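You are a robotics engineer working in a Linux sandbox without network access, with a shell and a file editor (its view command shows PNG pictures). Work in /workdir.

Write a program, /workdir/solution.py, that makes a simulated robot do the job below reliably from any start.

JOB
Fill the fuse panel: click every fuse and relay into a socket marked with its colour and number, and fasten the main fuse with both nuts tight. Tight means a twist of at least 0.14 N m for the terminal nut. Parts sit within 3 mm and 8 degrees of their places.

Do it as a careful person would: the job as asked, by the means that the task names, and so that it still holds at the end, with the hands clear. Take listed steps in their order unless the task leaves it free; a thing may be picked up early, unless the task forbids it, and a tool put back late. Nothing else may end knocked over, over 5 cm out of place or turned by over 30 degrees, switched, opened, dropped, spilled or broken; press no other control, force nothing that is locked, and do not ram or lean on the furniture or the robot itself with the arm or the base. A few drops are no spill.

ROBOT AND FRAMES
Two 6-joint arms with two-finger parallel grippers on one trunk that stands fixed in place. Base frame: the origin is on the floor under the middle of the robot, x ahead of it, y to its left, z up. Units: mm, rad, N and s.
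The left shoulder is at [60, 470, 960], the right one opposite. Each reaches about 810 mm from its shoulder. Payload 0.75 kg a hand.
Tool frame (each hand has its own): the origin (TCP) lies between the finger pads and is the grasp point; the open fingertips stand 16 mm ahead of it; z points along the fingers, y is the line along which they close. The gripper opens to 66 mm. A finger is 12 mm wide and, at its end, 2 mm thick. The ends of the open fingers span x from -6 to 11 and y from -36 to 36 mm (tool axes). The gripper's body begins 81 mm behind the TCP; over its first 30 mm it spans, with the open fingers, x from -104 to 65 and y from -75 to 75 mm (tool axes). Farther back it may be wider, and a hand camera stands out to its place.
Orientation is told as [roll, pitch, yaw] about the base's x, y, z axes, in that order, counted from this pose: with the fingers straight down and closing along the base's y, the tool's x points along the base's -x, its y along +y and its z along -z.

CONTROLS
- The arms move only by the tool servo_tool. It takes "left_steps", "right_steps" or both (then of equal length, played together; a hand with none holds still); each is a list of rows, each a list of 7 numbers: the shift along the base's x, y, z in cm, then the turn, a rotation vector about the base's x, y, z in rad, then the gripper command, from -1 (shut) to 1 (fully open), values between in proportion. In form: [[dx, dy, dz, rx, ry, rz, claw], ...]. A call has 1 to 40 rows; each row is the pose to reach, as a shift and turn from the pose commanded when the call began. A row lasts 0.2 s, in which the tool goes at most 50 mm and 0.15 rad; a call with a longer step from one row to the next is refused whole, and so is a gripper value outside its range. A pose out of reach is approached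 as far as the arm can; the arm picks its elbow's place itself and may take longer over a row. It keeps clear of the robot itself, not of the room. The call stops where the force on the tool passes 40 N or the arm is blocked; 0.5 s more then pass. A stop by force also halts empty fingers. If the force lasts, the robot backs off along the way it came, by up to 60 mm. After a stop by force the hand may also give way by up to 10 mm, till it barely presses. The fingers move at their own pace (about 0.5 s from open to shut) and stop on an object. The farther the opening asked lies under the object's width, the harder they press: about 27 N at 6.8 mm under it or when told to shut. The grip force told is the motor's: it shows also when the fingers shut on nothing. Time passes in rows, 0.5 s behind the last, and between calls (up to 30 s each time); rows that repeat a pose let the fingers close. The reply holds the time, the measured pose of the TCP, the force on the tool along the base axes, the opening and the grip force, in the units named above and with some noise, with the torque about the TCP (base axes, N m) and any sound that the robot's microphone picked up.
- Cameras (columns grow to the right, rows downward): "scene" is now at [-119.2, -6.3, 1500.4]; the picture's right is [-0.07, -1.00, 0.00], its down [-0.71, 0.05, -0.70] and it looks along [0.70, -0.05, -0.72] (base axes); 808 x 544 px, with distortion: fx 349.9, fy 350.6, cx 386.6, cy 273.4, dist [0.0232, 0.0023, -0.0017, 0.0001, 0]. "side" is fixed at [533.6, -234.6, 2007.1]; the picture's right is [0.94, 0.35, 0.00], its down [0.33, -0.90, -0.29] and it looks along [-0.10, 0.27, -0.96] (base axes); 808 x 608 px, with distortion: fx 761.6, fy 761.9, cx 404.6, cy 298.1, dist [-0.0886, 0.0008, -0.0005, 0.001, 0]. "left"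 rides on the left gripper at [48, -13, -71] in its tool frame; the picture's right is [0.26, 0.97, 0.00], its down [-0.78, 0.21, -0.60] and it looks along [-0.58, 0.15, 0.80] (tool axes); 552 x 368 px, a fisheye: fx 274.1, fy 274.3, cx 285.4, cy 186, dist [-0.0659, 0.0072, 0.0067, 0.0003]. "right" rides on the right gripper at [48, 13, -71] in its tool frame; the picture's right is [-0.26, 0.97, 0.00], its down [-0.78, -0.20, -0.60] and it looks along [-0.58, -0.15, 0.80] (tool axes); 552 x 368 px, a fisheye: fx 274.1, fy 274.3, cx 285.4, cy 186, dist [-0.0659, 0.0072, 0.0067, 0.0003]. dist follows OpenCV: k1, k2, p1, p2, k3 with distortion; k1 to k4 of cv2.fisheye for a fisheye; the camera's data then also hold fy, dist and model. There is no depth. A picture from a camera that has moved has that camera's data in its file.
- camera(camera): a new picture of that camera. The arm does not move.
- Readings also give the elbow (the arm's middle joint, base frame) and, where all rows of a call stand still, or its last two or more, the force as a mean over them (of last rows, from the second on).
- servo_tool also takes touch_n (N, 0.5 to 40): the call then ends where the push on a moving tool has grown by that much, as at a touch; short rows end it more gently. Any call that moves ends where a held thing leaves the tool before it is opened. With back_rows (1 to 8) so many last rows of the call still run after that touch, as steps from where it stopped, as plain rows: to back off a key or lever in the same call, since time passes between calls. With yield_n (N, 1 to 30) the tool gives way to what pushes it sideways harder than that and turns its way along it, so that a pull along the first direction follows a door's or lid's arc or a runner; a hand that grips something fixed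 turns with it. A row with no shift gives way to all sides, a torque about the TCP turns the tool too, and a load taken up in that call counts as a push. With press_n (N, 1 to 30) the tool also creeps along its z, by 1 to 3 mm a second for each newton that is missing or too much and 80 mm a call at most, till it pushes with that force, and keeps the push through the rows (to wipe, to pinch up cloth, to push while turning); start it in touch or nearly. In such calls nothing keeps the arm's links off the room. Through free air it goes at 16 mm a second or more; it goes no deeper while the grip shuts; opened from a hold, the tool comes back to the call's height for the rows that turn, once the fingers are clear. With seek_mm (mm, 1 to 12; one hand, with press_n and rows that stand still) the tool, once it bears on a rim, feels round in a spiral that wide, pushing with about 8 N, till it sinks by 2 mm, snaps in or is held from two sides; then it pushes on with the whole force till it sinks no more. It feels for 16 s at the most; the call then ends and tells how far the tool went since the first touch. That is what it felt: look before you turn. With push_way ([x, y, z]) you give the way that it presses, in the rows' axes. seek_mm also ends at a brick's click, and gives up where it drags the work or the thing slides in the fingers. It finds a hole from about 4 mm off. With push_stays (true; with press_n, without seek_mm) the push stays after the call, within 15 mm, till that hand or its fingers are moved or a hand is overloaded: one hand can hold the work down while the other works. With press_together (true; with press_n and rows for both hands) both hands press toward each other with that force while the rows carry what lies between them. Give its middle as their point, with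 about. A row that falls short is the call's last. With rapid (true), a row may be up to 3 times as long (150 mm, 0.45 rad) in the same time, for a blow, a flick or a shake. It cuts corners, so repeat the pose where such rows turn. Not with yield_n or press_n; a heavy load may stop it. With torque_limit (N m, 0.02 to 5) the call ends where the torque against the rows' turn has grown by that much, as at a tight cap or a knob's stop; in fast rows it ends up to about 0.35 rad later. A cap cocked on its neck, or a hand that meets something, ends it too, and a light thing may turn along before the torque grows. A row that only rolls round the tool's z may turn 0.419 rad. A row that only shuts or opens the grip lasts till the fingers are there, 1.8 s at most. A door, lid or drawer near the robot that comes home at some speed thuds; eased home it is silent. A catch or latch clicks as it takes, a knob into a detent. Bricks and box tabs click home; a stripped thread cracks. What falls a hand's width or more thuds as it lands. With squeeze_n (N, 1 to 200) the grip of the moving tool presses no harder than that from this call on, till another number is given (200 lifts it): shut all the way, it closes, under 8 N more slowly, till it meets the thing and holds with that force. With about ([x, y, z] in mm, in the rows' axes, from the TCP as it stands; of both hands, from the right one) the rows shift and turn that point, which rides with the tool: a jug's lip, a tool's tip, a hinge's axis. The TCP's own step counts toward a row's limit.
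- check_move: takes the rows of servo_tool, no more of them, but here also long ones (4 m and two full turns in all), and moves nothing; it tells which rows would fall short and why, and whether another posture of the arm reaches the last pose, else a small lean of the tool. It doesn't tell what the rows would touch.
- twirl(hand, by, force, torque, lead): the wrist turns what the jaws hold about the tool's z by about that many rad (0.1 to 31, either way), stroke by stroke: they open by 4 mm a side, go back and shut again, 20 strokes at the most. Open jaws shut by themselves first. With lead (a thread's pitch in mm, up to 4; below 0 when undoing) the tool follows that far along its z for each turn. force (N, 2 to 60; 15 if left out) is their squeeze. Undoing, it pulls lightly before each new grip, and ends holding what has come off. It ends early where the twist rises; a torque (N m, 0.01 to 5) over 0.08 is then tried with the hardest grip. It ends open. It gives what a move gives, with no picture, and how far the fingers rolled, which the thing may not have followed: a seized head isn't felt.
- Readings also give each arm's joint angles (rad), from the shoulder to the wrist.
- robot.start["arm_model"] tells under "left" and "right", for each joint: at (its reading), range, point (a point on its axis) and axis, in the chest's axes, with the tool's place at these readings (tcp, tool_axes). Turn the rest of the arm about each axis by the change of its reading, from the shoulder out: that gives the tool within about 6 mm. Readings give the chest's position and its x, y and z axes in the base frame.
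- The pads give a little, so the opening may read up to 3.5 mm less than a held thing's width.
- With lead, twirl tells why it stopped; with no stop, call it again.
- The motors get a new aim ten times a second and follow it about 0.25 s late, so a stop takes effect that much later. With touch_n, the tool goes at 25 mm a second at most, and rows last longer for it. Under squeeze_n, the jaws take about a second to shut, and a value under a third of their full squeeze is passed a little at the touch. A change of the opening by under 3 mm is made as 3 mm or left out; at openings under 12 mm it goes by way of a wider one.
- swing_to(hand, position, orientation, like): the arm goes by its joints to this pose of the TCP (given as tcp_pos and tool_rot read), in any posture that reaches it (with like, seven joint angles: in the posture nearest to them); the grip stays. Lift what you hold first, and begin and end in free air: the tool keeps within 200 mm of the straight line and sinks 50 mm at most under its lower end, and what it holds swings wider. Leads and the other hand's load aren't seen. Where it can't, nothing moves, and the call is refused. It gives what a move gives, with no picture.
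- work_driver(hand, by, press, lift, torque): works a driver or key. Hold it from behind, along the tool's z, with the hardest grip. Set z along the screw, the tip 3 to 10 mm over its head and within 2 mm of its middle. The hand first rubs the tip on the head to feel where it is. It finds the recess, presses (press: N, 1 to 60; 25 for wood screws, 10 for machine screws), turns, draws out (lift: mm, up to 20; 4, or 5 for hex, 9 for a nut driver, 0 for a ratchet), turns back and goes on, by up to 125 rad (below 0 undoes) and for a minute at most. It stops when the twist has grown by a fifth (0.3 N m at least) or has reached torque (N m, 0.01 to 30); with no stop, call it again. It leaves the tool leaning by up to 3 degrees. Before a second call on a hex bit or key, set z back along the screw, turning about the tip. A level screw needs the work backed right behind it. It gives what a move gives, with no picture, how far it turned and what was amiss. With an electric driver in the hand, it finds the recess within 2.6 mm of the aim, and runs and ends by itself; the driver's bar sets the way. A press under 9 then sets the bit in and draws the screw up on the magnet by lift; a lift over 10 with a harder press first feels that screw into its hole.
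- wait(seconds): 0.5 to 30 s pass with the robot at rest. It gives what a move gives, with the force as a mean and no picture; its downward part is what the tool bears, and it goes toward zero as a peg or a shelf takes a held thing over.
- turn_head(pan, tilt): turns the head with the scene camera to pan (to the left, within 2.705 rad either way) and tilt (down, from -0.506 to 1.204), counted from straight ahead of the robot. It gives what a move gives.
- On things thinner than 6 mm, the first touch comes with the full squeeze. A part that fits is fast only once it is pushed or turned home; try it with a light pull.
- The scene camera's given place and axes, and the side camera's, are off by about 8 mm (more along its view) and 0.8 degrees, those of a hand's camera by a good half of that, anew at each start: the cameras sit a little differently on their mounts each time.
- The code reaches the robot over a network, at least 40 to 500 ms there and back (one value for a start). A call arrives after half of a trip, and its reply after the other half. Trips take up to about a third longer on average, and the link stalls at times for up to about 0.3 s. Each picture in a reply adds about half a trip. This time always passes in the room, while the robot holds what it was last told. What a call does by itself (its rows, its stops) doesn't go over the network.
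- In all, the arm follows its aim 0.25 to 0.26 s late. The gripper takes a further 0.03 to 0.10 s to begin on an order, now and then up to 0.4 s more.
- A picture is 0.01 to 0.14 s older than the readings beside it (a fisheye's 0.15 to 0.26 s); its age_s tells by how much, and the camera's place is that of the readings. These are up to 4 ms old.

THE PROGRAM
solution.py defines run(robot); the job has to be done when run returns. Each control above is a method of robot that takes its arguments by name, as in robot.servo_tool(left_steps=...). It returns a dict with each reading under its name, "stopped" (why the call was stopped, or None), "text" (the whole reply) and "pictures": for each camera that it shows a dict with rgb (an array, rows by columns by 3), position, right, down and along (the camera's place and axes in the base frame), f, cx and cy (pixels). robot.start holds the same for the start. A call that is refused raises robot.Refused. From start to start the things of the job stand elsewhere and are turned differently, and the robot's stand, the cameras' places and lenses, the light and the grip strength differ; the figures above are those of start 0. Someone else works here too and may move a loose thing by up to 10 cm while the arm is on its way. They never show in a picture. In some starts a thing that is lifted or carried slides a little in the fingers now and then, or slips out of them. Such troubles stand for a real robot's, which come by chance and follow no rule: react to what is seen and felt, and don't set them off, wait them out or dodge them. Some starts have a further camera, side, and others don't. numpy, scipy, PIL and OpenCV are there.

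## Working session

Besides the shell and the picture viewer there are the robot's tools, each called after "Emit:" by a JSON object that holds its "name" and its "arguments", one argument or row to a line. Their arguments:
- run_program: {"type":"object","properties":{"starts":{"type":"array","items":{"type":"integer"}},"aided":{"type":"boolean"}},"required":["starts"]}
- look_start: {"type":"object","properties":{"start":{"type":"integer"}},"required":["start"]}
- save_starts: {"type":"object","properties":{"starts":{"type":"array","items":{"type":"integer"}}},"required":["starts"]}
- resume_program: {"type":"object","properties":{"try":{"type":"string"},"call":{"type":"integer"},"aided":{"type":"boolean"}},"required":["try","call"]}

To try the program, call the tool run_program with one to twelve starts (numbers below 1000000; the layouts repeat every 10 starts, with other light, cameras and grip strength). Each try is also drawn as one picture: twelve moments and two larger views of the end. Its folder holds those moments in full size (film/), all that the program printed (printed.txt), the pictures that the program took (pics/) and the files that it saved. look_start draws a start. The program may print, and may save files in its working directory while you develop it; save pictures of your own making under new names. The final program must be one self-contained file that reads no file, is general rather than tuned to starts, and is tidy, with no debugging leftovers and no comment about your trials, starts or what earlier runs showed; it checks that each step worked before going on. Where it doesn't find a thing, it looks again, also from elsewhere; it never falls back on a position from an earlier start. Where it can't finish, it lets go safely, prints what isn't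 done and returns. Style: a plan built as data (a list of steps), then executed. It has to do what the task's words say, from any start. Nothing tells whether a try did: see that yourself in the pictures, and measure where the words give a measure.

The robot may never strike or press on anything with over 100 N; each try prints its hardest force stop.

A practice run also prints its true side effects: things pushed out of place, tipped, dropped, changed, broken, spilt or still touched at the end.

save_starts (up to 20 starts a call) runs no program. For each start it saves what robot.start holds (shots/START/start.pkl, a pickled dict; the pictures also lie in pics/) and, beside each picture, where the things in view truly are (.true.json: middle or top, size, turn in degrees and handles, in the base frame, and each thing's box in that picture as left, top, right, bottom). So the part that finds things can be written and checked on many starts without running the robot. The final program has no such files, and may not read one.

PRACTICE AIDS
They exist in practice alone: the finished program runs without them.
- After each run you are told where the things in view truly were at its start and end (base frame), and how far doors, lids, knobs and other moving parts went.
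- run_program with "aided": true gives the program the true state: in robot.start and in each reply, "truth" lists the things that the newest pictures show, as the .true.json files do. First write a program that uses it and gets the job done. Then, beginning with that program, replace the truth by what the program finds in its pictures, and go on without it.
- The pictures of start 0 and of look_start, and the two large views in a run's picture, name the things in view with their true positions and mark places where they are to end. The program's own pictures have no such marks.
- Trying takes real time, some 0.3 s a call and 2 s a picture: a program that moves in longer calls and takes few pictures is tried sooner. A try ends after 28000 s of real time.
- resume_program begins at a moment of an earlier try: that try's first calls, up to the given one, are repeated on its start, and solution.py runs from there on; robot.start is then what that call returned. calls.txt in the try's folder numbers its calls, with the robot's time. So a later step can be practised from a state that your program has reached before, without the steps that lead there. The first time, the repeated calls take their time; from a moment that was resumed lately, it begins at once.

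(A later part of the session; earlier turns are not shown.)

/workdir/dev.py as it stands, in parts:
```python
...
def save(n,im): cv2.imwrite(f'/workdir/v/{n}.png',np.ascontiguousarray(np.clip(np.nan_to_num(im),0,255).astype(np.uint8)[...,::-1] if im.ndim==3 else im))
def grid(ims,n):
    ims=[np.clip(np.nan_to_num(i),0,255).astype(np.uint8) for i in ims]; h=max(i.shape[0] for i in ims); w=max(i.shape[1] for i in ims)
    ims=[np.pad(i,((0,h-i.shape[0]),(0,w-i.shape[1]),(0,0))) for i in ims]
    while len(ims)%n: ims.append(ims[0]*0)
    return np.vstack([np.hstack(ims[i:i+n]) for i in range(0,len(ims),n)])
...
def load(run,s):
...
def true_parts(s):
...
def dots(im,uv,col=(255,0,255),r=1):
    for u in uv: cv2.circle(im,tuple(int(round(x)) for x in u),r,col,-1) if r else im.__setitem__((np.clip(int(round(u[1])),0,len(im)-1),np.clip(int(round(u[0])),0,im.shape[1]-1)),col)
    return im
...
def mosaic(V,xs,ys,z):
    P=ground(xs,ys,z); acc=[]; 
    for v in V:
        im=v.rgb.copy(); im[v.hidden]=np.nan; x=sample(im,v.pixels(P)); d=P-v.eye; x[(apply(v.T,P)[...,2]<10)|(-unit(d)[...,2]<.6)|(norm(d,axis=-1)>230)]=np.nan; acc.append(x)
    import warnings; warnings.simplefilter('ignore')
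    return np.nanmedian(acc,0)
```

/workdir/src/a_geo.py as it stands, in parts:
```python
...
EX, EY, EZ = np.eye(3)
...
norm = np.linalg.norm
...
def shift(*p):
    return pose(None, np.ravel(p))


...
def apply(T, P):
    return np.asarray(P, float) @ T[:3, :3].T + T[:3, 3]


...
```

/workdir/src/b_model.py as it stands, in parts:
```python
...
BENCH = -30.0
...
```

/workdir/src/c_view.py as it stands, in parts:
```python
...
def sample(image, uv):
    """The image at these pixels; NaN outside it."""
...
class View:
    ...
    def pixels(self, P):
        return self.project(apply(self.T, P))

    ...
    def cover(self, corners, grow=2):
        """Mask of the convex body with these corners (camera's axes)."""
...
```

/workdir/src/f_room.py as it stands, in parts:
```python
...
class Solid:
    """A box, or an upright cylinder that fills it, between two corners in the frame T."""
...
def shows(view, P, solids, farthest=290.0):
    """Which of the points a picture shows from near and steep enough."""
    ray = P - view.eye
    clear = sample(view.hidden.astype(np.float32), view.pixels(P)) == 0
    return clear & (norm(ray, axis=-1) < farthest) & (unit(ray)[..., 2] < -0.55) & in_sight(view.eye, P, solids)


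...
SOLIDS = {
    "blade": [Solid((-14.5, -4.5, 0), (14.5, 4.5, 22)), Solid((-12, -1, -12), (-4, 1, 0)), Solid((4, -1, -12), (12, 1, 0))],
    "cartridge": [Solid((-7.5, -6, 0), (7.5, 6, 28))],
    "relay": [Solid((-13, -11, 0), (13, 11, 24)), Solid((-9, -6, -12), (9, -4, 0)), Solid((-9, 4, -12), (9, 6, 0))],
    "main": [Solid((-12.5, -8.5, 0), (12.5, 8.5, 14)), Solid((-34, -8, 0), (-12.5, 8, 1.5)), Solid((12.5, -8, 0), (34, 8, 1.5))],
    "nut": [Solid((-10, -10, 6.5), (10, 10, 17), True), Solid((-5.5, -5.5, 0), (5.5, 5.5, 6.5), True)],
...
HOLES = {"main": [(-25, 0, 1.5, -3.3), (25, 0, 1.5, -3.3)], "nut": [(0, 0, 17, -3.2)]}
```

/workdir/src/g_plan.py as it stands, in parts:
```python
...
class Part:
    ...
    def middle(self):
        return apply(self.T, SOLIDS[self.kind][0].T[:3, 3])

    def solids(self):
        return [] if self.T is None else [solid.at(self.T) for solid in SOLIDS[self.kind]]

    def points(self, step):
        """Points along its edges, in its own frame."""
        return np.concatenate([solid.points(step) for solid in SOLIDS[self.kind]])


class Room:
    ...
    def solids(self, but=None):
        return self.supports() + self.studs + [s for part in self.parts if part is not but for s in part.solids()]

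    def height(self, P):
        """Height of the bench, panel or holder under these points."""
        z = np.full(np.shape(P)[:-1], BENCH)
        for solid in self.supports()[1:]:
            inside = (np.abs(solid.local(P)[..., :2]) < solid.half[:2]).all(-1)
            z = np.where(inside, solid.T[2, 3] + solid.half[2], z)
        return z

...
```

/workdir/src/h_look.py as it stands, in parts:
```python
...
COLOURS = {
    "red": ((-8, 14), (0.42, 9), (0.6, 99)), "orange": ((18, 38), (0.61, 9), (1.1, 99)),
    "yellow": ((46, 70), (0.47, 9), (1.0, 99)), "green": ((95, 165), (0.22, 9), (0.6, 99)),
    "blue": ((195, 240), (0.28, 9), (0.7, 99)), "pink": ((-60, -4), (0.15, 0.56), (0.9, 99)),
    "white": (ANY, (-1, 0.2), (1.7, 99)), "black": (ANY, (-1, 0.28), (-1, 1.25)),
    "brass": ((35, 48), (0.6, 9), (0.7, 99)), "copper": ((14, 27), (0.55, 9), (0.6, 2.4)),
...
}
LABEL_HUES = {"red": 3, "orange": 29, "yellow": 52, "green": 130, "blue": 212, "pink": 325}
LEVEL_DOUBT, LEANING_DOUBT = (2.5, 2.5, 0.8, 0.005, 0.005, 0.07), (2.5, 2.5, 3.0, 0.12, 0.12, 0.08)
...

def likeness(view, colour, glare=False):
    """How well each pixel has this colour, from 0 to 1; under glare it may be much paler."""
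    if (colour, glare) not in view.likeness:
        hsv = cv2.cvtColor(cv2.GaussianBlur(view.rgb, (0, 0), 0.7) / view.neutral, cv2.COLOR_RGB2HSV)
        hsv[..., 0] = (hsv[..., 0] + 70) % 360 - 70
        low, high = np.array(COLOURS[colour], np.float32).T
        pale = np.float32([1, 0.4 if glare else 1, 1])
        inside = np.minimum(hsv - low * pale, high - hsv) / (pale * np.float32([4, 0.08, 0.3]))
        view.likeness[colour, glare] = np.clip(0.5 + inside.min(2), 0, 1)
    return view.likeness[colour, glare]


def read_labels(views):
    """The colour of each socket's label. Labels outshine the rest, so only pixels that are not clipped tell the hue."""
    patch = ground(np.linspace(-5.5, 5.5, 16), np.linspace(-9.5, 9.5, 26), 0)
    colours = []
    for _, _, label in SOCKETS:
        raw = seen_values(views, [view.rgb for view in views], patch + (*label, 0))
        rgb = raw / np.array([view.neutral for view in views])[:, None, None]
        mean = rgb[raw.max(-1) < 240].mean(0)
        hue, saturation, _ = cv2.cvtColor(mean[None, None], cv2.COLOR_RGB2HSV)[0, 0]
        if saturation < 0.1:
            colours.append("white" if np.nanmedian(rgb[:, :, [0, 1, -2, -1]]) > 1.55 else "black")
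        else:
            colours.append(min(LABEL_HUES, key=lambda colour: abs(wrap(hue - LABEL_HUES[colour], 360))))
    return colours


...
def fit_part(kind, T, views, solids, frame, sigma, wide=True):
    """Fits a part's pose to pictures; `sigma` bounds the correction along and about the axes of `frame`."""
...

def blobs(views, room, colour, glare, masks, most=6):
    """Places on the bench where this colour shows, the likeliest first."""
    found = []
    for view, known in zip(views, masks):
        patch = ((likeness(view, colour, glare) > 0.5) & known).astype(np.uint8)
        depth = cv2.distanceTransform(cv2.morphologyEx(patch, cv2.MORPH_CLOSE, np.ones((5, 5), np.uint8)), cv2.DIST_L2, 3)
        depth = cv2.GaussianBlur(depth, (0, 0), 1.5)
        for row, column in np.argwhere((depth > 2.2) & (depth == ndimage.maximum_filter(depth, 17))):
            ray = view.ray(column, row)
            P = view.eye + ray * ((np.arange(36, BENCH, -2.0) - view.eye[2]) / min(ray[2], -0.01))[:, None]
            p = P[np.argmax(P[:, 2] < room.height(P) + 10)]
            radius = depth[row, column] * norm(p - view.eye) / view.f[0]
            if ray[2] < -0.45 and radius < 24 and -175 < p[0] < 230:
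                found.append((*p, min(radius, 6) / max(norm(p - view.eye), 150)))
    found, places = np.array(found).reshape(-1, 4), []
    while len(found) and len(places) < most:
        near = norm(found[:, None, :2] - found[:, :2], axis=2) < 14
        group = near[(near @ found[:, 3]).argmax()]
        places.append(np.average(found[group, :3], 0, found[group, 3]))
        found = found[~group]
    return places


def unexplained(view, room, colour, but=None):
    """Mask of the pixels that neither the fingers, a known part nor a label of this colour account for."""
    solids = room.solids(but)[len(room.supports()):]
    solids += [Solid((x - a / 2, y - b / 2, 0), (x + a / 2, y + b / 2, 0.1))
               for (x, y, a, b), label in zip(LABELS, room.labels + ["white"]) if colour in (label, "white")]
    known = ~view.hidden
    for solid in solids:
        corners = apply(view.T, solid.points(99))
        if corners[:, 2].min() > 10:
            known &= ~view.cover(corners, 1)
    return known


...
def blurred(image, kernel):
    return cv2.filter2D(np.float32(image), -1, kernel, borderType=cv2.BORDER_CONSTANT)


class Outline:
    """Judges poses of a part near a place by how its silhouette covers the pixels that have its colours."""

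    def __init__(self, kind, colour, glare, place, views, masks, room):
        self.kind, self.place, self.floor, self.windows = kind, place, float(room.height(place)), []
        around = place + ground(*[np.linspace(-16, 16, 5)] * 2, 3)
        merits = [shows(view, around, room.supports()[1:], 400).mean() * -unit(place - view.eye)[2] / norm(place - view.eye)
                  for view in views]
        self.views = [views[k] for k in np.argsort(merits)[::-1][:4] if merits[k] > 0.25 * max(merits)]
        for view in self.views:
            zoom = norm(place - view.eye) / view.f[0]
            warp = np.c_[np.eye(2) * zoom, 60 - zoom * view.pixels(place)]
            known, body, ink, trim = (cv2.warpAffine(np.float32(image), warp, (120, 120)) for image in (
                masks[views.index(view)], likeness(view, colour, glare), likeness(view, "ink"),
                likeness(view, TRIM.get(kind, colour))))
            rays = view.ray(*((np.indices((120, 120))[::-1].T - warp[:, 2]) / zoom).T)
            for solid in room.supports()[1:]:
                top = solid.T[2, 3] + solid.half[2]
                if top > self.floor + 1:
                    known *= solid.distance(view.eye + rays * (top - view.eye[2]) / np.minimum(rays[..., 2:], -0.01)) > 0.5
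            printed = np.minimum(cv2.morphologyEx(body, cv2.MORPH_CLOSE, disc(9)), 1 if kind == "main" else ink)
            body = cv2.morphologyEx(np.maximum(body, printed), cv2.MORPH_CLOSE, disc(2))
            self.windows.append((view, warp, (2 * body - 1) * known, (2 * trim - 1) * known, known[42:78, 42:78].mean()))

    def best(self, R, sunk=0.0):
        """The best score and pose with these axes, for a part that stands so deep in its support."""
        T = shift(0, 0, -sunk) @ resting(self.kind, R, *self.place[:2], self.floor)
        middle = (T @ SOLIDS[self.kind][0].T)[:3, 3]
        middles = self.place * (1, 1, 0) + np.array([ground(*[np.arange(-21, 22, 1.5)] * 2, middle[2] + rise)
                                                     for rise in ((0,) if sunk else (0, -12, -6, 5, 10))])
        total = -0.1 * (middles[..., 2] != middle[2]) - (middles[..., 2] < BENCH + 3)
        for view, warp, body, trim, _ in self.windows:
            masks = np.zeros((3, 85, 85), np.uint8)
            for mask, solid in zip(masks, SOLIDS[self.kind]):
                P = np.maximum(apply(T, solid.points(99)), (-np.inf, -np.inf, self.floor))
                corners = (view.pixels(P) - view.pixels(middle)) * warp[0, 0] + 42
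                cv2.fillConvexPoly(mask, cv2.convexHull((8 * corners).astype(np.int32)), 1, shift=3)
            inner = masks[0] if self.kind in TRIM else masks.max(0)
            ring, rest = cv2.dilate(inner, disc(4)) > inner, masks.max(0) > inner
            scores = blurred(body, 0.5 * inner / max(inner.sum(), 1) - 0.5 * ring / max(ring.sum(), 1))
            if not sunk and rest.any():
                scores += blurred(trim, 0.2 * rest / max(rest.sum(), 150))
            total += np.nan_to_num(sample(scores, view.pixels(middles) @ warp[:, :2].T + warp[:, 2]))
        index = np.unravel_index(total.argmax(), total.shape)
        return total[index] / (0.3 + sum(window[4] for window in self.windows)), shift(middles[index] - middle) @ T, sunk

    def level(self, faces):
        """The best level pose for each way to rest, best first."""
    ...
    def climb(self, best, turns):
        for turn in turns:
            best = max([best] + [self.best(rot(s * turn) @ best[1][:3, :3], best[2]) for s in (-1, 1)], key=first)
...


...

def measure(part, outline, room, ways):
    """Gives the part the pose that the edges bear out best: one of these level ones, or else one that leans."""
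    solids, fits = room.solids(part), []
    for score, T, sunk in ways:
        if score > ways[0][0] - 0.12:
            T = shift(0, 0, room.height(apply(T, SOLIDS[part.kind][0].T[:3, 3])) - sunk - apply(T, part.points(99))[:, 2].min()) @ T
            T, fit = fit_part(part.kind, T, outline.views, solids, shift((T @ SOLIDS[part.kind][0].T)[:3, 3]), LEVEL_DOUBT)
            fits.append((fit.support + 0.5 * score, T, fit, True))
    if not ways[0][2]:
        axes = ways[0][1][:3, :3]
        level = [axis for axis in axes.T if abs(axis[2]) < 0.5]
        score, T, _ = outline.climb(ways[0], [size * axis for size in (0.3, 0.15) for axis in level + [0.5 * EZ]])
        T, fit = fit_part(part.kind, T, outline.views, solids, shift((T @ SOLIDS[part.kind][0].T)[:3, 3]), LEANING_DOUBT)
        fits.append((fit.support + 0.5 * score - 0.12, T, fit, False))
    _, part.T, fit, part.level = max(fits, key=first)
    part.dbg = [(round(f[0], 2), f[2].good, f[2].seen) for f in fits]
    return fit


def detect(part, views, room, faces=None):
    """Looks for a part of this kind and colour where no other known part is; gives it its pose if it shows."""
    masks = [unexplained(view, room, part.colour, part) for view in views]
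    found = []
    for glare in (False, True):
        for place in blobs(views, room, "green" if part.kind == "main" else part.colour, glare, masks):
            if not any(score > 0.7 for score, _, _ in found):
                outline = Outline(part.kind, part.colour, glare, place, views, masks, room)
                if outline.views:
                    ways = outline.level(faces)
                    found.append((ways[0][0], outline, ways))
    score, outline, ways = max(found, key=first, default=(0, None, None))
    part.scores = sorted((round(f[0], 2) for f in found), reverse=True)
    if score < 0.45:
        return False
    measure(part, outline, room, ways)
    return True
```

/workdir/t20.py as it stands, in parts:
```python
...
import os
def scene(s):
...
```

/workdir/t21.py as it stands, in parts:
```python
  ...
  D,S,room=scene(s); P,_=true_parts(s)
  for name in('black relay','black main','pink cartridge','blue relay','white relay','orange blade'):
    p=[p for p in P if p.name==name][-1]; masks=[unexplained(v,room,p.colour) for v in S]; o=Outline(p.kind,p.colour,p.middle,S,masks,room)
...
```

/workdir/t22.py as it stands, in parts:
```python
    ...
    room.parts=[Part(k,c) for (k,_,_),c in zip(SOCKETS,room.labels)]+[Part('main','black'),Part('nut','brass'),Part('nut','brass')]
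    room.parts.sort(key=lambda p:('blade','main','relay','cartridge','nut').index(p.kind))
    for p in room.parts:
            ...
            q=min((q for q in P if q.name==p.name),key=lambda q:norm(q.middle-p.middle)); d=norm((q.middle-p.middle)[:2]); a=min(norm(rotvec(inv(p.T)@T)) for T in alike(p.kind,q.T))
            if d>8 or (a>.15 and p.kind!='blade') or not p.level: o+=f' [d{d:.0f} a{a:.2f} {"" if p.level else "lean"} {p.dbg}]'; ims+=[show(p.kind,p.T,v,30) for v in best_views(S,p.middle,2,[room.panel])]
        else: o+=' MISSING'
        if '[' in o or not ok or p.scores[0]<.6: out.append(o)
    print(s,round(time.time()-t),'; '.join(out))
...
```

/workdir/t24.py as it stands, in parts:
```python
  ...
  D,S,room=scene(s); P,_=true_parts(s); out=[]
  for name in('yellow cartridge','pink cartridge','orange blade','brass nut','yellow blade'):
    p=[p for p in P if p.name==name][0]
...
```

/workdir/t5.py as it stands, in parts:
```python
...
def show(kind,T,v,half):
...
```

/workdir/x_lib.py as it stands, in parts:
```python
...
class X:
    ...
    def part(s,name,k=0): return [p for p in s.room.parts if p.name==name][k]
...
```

```bash
cd /workdir && cat > t23.py <<'E'
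from t20 import *
ims=[]
for s,name,k in((4,'orange blade',0),(4,'orange blade',1),(4,'yellow cartridge',0),(8,'orange blade',0),(8,'orange blade',1),(8,'yellow cartridge',0),(0,'black main',0),(3,'black main',0)):
    D,S,room=scene(s); P,_=true_parts(s)
    p=[p for p in P if p.name==name][k]; masks=[unexplained(v,room,p.colour) for v in S]; o=Outline(p.kind,p.colour,p.kind=='cartridge',p.middle,S,masks,room)
    for v,warp,body,trim,w in (o.windows*3)[:3]: ims.append(np.hstack([cv2.warpAffine(v.rgb,warp,(120,120)),np.repeat((body*127+127)[...,None],3,2),np.repeat((trim*127+127)[...,None],3,2)])[15:105])
save('a',cv2.resize(grid(ims,3),None,fx=1.3,fy=1.3))
E
python t23.py
```

```text
(no output)
```

View /workdir/v/a.png

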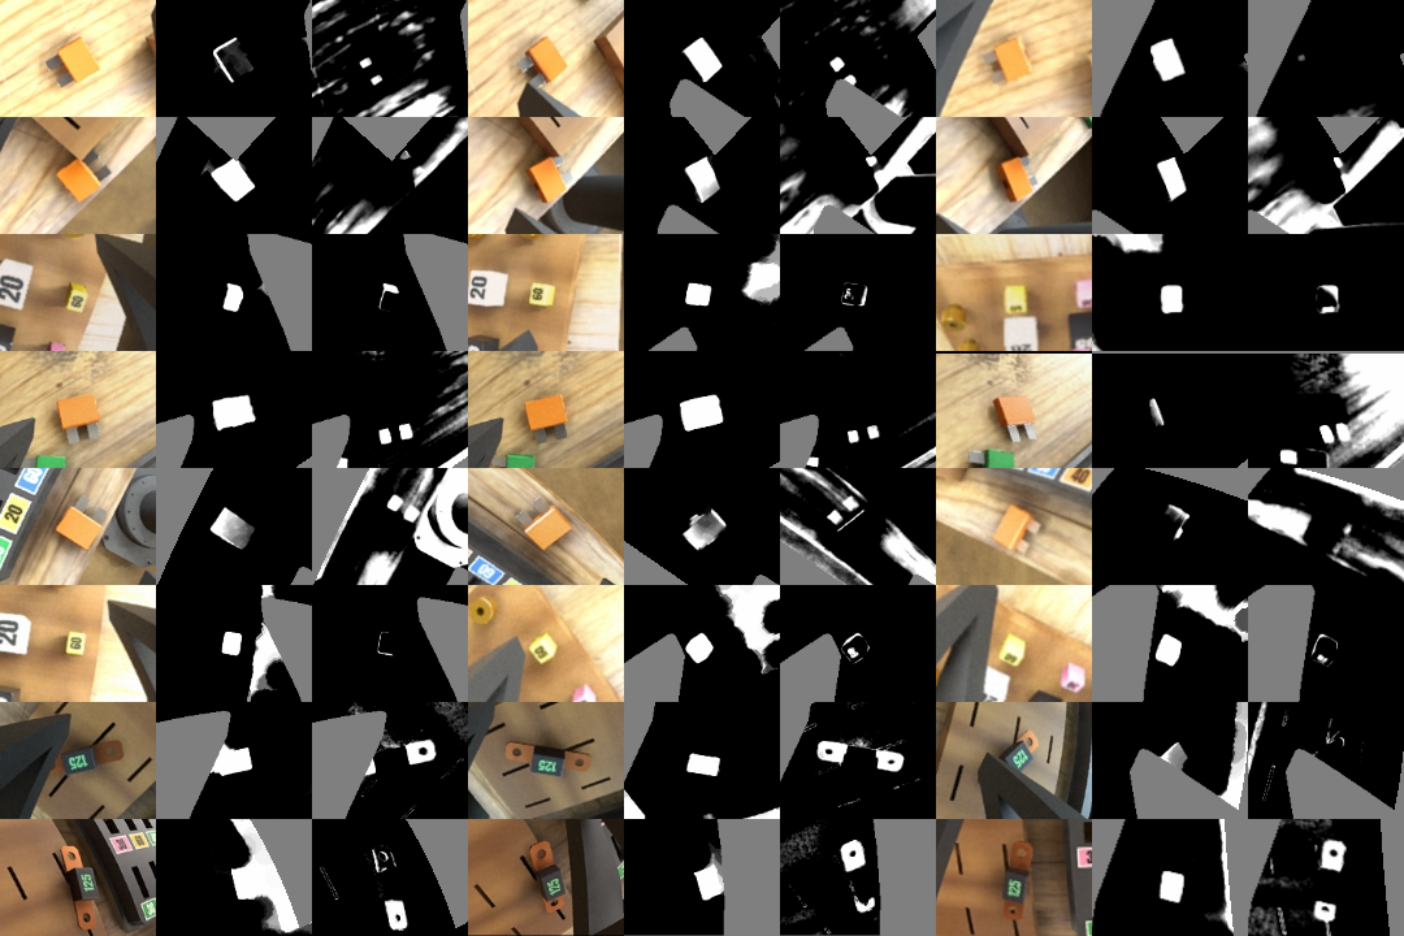

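```bash
cd /workdir && python - <<'E'
s=open('src/h_look.py').read()
a=s.index('def likeness('); b=s.index('def read_labels')
s=s[:a]+'''def likeness(view, colour):
    """How well each pixel has this colour, from 0 to 1. A bright patch that stands out may be bleached by glare."""
    if colour not in view.likeness:
        rgb = cv2.GaussianBlur(view.rgb, (0, 0), 0.7) / view.neutral
        hsv = cv2.cvtColor(rgb, cv2.COLOR_RGB2HSV)
        hsv[..., 0] = (hsv[..., 0] + 70) % 360 - 70

        def within(ranges):
            low, high = np.array(ranges, np.float32).T
            return np.clip(0.5 + (np.minimum(hsv - low, high - hsv) / np.float32([4, 0.06, 0.3])).min(2), 0, 1)
        match = within(COLOURS[colour])
        if colour in BLEACHED:
            tint = 255 * rgb / (rgb.sum(2, keepdims=True) + 0.01)
            around = cv2.resize(cv2.medianBlur(np.uint8(tint[::3, ::3]), 41), tint.shape[1::-1])
            match = np.maximum(match, np.minimum(within(BLEACHED[colour]), norm(tint - around, axis=2) / 8 - 1))
        view.likeness[colour] = match
    return view.likeness[colour]


'''+s[b:]
s=s.replace('''LABEL_HUES =''','''BLEACHED = {"orange": ((18, 44), (0.46, 9), (1.7, 99)), "yellow": ((47, 75), (0.22, 9), (1.7, 99)),
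            "pink": ((-60, 2), (0.06, 0.56), (1.7, 99)), "green": ((85, 165), (0.14, 9), (1.5, 99))}
LABEL_HUES =''')
s=s.replace('def blobs(views, room, colour, glare, masks, most=6):','def blobs(views, room, colour, masks, most=8):')
s=s.replace('likeness(view, colour, glare)','likeness(view, colour)').replace('kind, colour, glare, place','kind, colour, place')
s=s.replace('''    for glare in (False, True):
        for place in blobs(views, room, "green" if part.kind == "main" else part.colour, glare, masks):
            if not any(score > 0.7 for score, _, _ in found):
                outline = Outline(part.kind, part.colour, glare, place, views, masks, room)
                if outline.views:
                    ways = outline.level(faces)
                    found.append((ways[0][0], outline, ways))
''','''    for place in blobs(views, room, "green" if part.kind == "main" else part.colour, masks):
        outline = Outline(part.kind, part.colour, place, views, masks, room)
        if outline.views:
            ways = outline.level(faces)
            found.append((ways[0][0], outline, ways))
            if ways[0][0] > 0.7:
                break
''')
s=s.replace('''    known = ~view.hidden
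''','''    if colour == "black":
        solids.append(room.panel)
    known = ~view.hidden
''')
s=s.replace('''        corners = apply(view.T, solid.points(99))
        if corners[:, 2].min() > 10:
            known &= ~view.cover(corners, 1)''','''        corners = apply(view.T, solid.points(40))
        if (corners[:, 2] > 10).sum() > 3:
            known &= ~view.cover(corners[corners[:, 2] > 10], 1)''')
s=s.replace("masks = [unexplained(view, room, part.colour, part) for view in views]","masks = [unexplained(view, room, part.colour, part) for view in views]")
open('src/h_look.py','w').write(s)
s=open('t22.py').read()
s=s.replace("if d>8 or","if d>(14 if p.kind in('blade','nut') else 8) or").replace(" {p.dbg}]"," {np.round(p.dbg,2).tolist()}]")
open('t22.py','w').write(s)
E
(python t22.py 0 1 2 3 4 2>/dev/null > /tmp/o1 &  python t22.py 5 6 7 8 9 2>/dev/null >/tmp/o2; wait); cat /tmp/o1 /tmp/o2
```

```text
0 43 blam 42/-14 MISSING; blar 45/32
1 45 blam 49/45 [d1 a0.45 lean [[0.59, 157.0, 447.0], [0.9, 497.0, 672.0]]]; blar 52/48; blar 48/27; bran 56
2 46 yelb 55/26; blam 59/-9; blar 42/35 MISSING; bran 55
3 40 blam 54/-10; blar 56/53; blar 53/34
4 44 orab 59/36; blam 59/-14; blar 49/34; pinc 59; bran 53
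5 54 yelb 55/25; orab 61/31 [d2 a2.71 lean [[0.86, 163.0, 293.0], [0.86, 220.0, 345.0]]]; blam 57/56 [d2 a0.33 lean [[0.7, 228.0, 558.0], [0.91, 418.0, 601.0]]]; blar 54/40; bran 57/55; bran 55
6 48 bran 53
7 52 orab 31/28 MISSING; blam 69/-12 [d1 a0.35 lean [[0.72, 207.0, 548.0], [1.0, 524.0, 676.0]]]; bran 59
8 35 blam 52/44; blar 56/37; bran 54
9 32 blar 54/30
```

```bash
cd /workdir && cat > t23.py <<'E'
from t20 import *
ims=[]
for s,name,k in((0,'black relay',0),(2,'black relay',0),(2,'black relay',1),(7,'orange blade',0),(7,'orange blade',1),(0,'black main',0),(2,'yellow blade',0),(2,'yellow blade',1)):
    D,S,room=scene(s); P,_=true_parts(s)
    p=[p for p in P if p.name==name][k]; masks=[unexplained(v,room,p.colour) for v in S]; o=Outline(p.kind,p.colour,p.middle,S,masks,room); w=o.level(1)
    print(s,name,[round(x[0],2) for x in w],[round(norm((q-p.middle)[:2])) for q in blobs(S,room,'green' if p.kind=='main' else p.colour,masks,14)],[round(float(x[4]),2) for x in o.windows])
    T=w[0][1]
    for v,warp,body,trim,_ in (o.windows*4)[:4]:
        b=np.repeat((body*127+127)[...,None],3,2).copy(); dots(b,v.pixels(apply(T,p.points(2)))@warp[:,:2].T+warp[:,2],r=0)
        ims.append(np.hstack([cv2.warpAffine(v.rgb,warp,(120,120)),b])[15:105])
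save('a',cv2.resize(grid(ims,4),None,fx=1.4,fy=1.4))
E
python t23.py
```

```text
0 black relay [np.float64(0.64), np.float64(0.55)] [3, 146, 73, 617, 476, 657, 119, 706, 195, 528, 512, 226, 474, 433] [1.0, 1.0, 1.0, 1.0]
2 black relay [np.float64(0.7), np.float64(0.58)] [633, 4, 74, 160, 486, 363, 289, 118, 459, 325, 577, 434, 11, 290] [1.0, 1.0, 0.64, 1.0]
2 black relay [np.float64(0.45), np.float64(0.39)] [562, 76, 2, 89, 420, 323, 226, 52, 392, 287, 528, 361, 64, 307] [1.0, 0.69, 0.73, 0.57]
7 orange blade [np.float64(0.81)] [506, 584, 134, 2, 193, 591, 561, 221, 494, 178, 562, 149, 164, 596] [1.0, 1.0, 1.0, 1.0]
7 orange blade [np.float64(0.53)] [393, 447, 160, 180, 373, 433, 444, 401, 357, 3, 402, 137, 20, 479] [0.8, 0.73, 0.96, 0.81]
0 black main [np.float64(0.42)] [179, 201, 428, 1] [0.87, 1.0, 0.57, 1.0]
2 yellow blade [np.float64(0.83)] [2, 223, 401, 367, 315] [1.0, 0.77, 1.0, 0.85]
2 yellow blade [np.float64(0.51)] [226, 3, 623, 592, 539] [1.0, 0.69, 1.0, 0.73]
```

View /workdir/v/a.png

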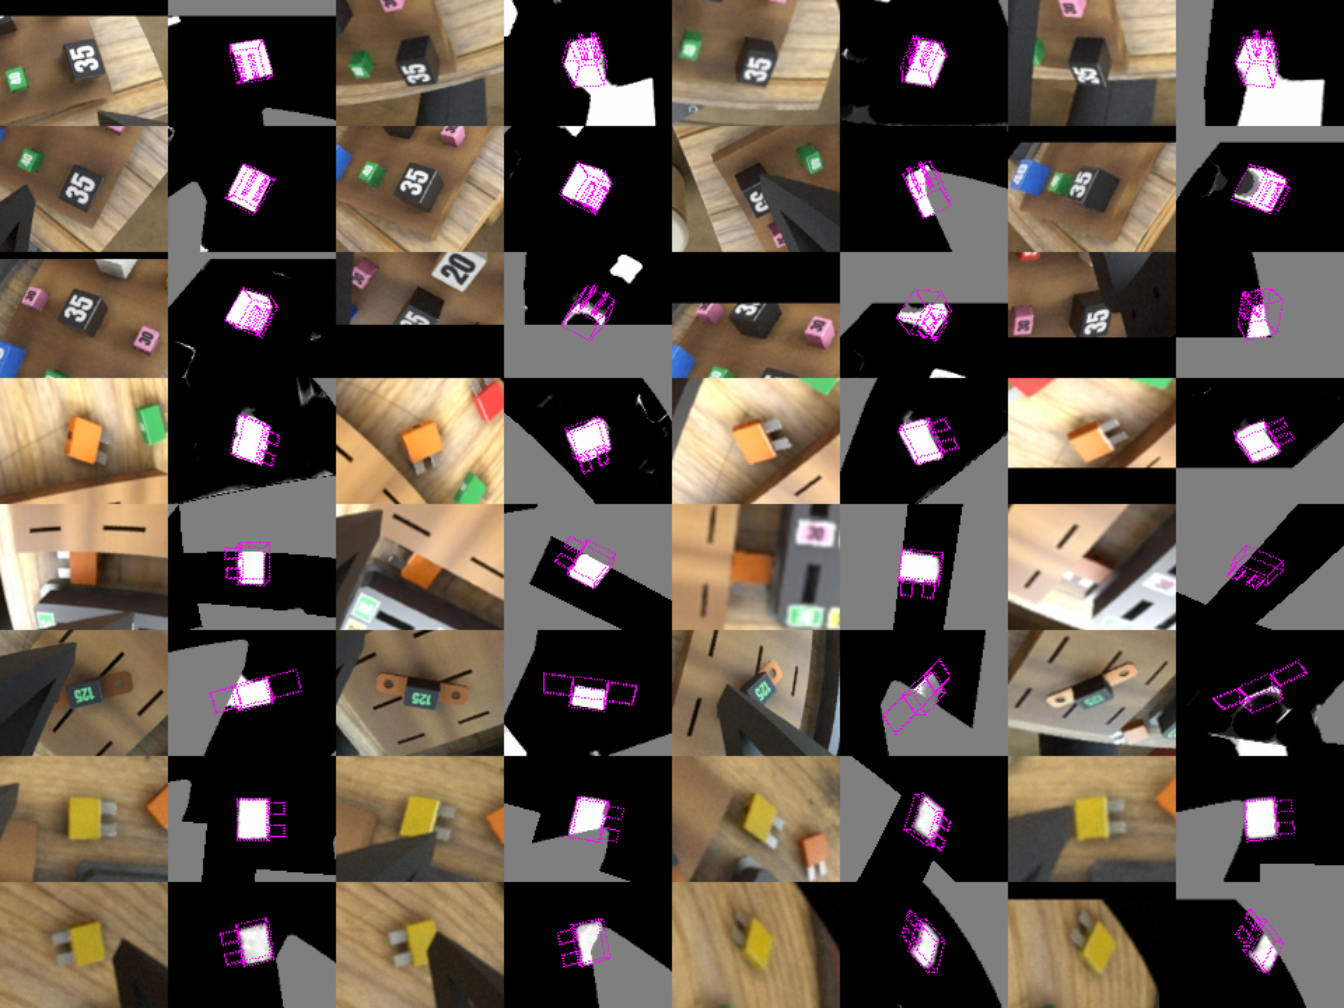

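```bash
cd /workdir && python - <<'E'
s=open('src/h_look.py').read()
s=s.replace('''        hsv[..., 0] = (hsv[..., 0] + 70) % 360 - 70

''','''        hsv[..., 0] = (hsv[..., 0] + 70) % 360 - 70
        hsv[..., 1] *= np.minimum(hsv[..., 2] / 0.75, 1)

''')
s=s.replace("masks, most=8):","masks, most=14):")
s=s.replace("(2 * trim - 1) * known, known[42:78, 42:78].mean()))","(2 * trim - 1) * known, known))")
s=s.replace('''        total = -0.1 * (middles[..., 2] != middle[2]) - (middles[..., 2] < BENCH + 3)
        for view, warp, body, trim, _ in self.windows:''','''        total = np.zeros(middles.shape[:-1] + (2,))
        for view, warp, body, trim, known in self.windows:''')
s=s.replace('''            scores = blurred(body, 0.5 * inner / max(inner.sum(), 1) - 0.5 * ring / max(ring.sum(), 1))
''','''            kernel = 0.5 * inner / max(inner.sum(), 1) - 0.5 * ring / max(ring.sum(), 1)
            scores = blurred(body, kernel)
''')
s=s.replace('''            total += np.nan_to_num(sample(scores, view.pixels(middles) @ warp[:, :2].T + warp[:, 2]))
        index = np.unravel_index(total.argmax(), total.shape)
        return total[index] / (0.3 + sum(window[4] for window in self.windows)), shift(middles[index] - middle) @ T, sunk
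''','''            both = np.dstack([scores, blurred(known, np.abs(kernel))])
            total += np.nan_to_num(sample(both, view.pixels(middles) @ warp[:, :2].T + warp[:, 2]))
        scores = total[..., 0] / (total[..., 1] + 0.3) - 0.03 * (middles[..., 2] != middle[2]) - (middles[..., 2] < BENCH + 3)
        index = np.unravel_index(scores.argmax(), scores.shape)
        return scores[index], shift(middles[index] - middle) @ T, sunk
''')
a=s.index('def measure(')
s=s[:a]+'''def measure(part, outline, room, ways):
    """Merit, pose and levelness that the edges bear out best: one of these level poses, or else one that leans."""
    solids, fits, body = room.solids(part), [], SOLIDS[part.kind][0].T
    for score, T, sunk in ways:
        if score > ways[0][0] - 0.12:
            T = shift(0, 0, room.height((T @ body)[:3, 3]) - sunk - apply(T, part.points(99))[:, 2].min()) @ T
            T, fit = fit_part(part.kind, T, outline.views, solids, shift((T @ body)[:3, 3]), LEVEL_DOUBT)
            fits.append((fit.support + 0.5 * score, T, True))
    if not ways[0][2]:
        level = [axis for axis in ways[0][1][:3, :3].T if abs(axis[2]) < 0.5]
        score, T, _ = outline.climb(ways[0], [size * axis for size in (0.3, 0.15) for axis in level + [0.5 * EZ]])
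        T, fit = fit_part(part.kind, T, outline.views, solids, shift((T @ body)[:3, 3]), LEANING_DOUBT)
        fits.append((fit.support + 0.5 * score - 0.12, T, False))
    return max(fits, key=first)


def detect(part, views, room, faces=None, near=None):
    """Looks for a part of this kind and colour where no other known part is; gives it its pose if it shows."""
    masks = [unexplained(view, room, part.colour, part) for view in views]
    found = []
    for place in blobs(views, room, "green" if part.kind == "main" else part.colour, masks) if near is None else [near]:
        outline = Outline(part.kind, part.colour, place, views, masks, room)
        ways = outline.level(faces) if outline.views else [(0.0,)]
        if ways[0][0] > 0.35:
            found.append(measure(part, outline, room, ways))
            if found[-1][0] > 1.05:
                break
    merit, T, level = max(found, key=first, default=(0, None, True))
    part.scores = sorted((round(f[0], 2) for f in found), reverse=True)
    if merit > 0.72:
        part.T, part.level = T, level
    return merit > 0.72
'''
open('src/h_look.py','w').write(s)
s=open('t22.py').read()
s=s.replace(" {np.round(p.dbg,2).tolist()}]","]").replace("p.scores[0]<.6","p.scores[0]<.95 or len(p.scores)>1 and p.scores[1]>.6")
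open('t22.py','w').write(s)
E
(python t22.py 0 1 2 3 4 2>/tmp/e1 > /tmp/o1 &  python t22.py 5 6 7 8 9 2>/dev/null >/tmp/o2; wait); cat /tmp/o1 /tmp/o2; tail -3 /tmp/e1
```

```text
0 36 blub 127/68
1 38 blub 131/61; blam 91/91 [d1 a0.45 lean]; blar 101/93; blur 105/104; blar 93
2 62 greb 114/102; blub 104/71; orab 122/93; yelb 87; redb 97/75; orab 93; blar 109/105; blar 105/94
3 56 blub 114/63; blar 101/101
4 69 yelb 113/104; blub 126/74; blar 102/101; blar 98/74; yelc 95/94; pinc 86; bran 101/97
5 55 orab 86 [d2 a2.71 lean]; blam 93/92 [d2 a0.33 lean]; blar 98/96; bran 103/96
6 41 blar 101/96; blar 100/97; pinc 106/102
7 55 blub 112/70; blam 100 [d1 a0.35 lean]
8 58 yelb 100/89; blam 104/98; blar 109/99
9 50 blub 124/67; blar 106/99
```

```bash
cd /workdir && cat >> t20.py <<'E'
def full(s):
    D,S,room=scene(s)
    for d in pickle.load(open(f'/workdir/v/parts{s}.pkl','rb')): p=Part(d['kind'],d['colour']); p.T,p.level=d['T'],d['level']; room.parts.append(p)
    room.unseen=0; return D,S,room
E
cat > t25.py <<'E'
from t20 import *
ims=[]
for s in (5,7,1):
    D,S,room=full(s); xs,ys=np.arange(200,-150,-.7),np.arange(400,60,-.7)
    im=np.nan_to_num(mosaic([v for v in S if v.h=='left'],xs,ys,-21)).astype(np.uint8).copy()
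    for p in room.parts:
        P=apply(p.T,p.points(2)); dots(im,np.c_[(400-P[:,1])/.7,(200-P[:,0])/.7][P[:,1]>62],r=0)
    P=room.holders[0].points(4); dots(im,np.c_[(400-P[:,1])/.7,(200-P[:,0])/.7],(0,255,0),0)
    ims.append(im)
save('a',grid(ims,3))
E
python t25.py 2>/dev/null
```

```text
(no output)
```

View /workdir/v/a.png

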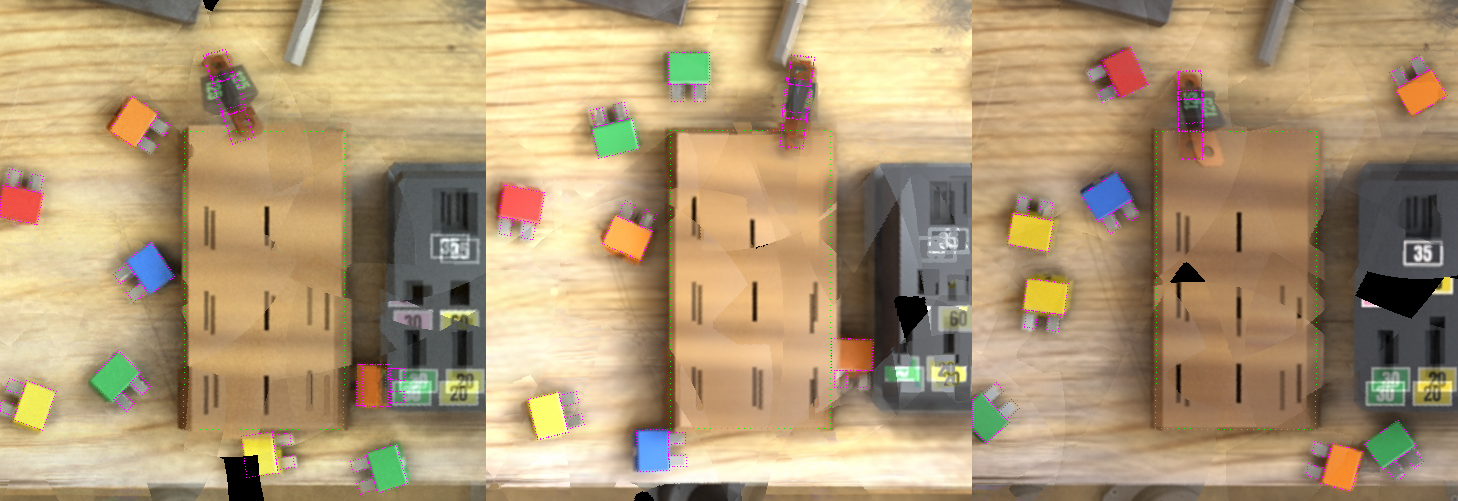

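```bash
cd /workdir && cat > t26.py <<'E'
from t20 import *
from t5 import show
D=load(9,8); V=[v for v in D['V'] if getattr(v,'fit',None) and v.fit[0]=='main']
print([(v.tag,v.fit[2],v.fit[3]) for v in V])
def model(z0,z1,h=14,L=34,w=8):
    SOLIDS['main']=[Solid((-12.5,-8.5,0),(12.5,8.5,h)),Solid((-L,-w,z0),(-12.5,w,z1)),Solid((12.5,-w,z0),(L,w,z1))]; HOLES['main']=[(-25,0,z1,-3.3),(25,0,z1,-3.3)]
def sc():
    t=0
    for v in V:
        T,f=fit_part('main',v.fit[1],[v],[],v.fit[1],(1,1,2,.03,.03,.03),False); t+=f.support; v.T2=T
    return round(t/len(V),3)
for z0,z1 in((0,1.5),(0,2),(0,3),(0.5,2.5),(1,2.5),(1,3),(1,4),(2,3.5),(2,4),(2.5,4)): model(z0,z1); print(z0,z1,sc(),end=' | ')
model(1,3); sc(); save('a',grid([show('main',v.T2,v,42) for v in V],3))
E
python t26.py; ls runs/012_start0 runs/012_start0/pics | head -20; python -c "import numpy,scipy;print(numpy.__version__,scipy.__version__)"; df -h . | tail -1
```

```text
[('pre', 119, 186), ('pre2', 139, 186), ('held', 84, 130), ('hover', 95, 131), ('in', 76, 117), ('after', 111, 178)]
0 1.5 0.69 | 0 2 0.685 | 0 3 0.694 | 0.5 2.5 0.685 | 1 2.5 0.693 | 1 3 0.683 | 1 4 0.692 | 2 3.5 0.704 | 2 4 0.705 | 2.5 4 0.703 | runs/012_start0:
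calls.txt
film
film.png
log.pkl
pics
printed.txt
solution.py

runs/012_start0/pics:
000_left.json
000_left.png
000_right.json
000_right.png
000_scene.json
000_scene.png
000_side.json
000_side.png
006_scene.json
006_scene.png
2.3.5 1.16.1
/dev/vda        252G  2.7G   79G   4% /
```

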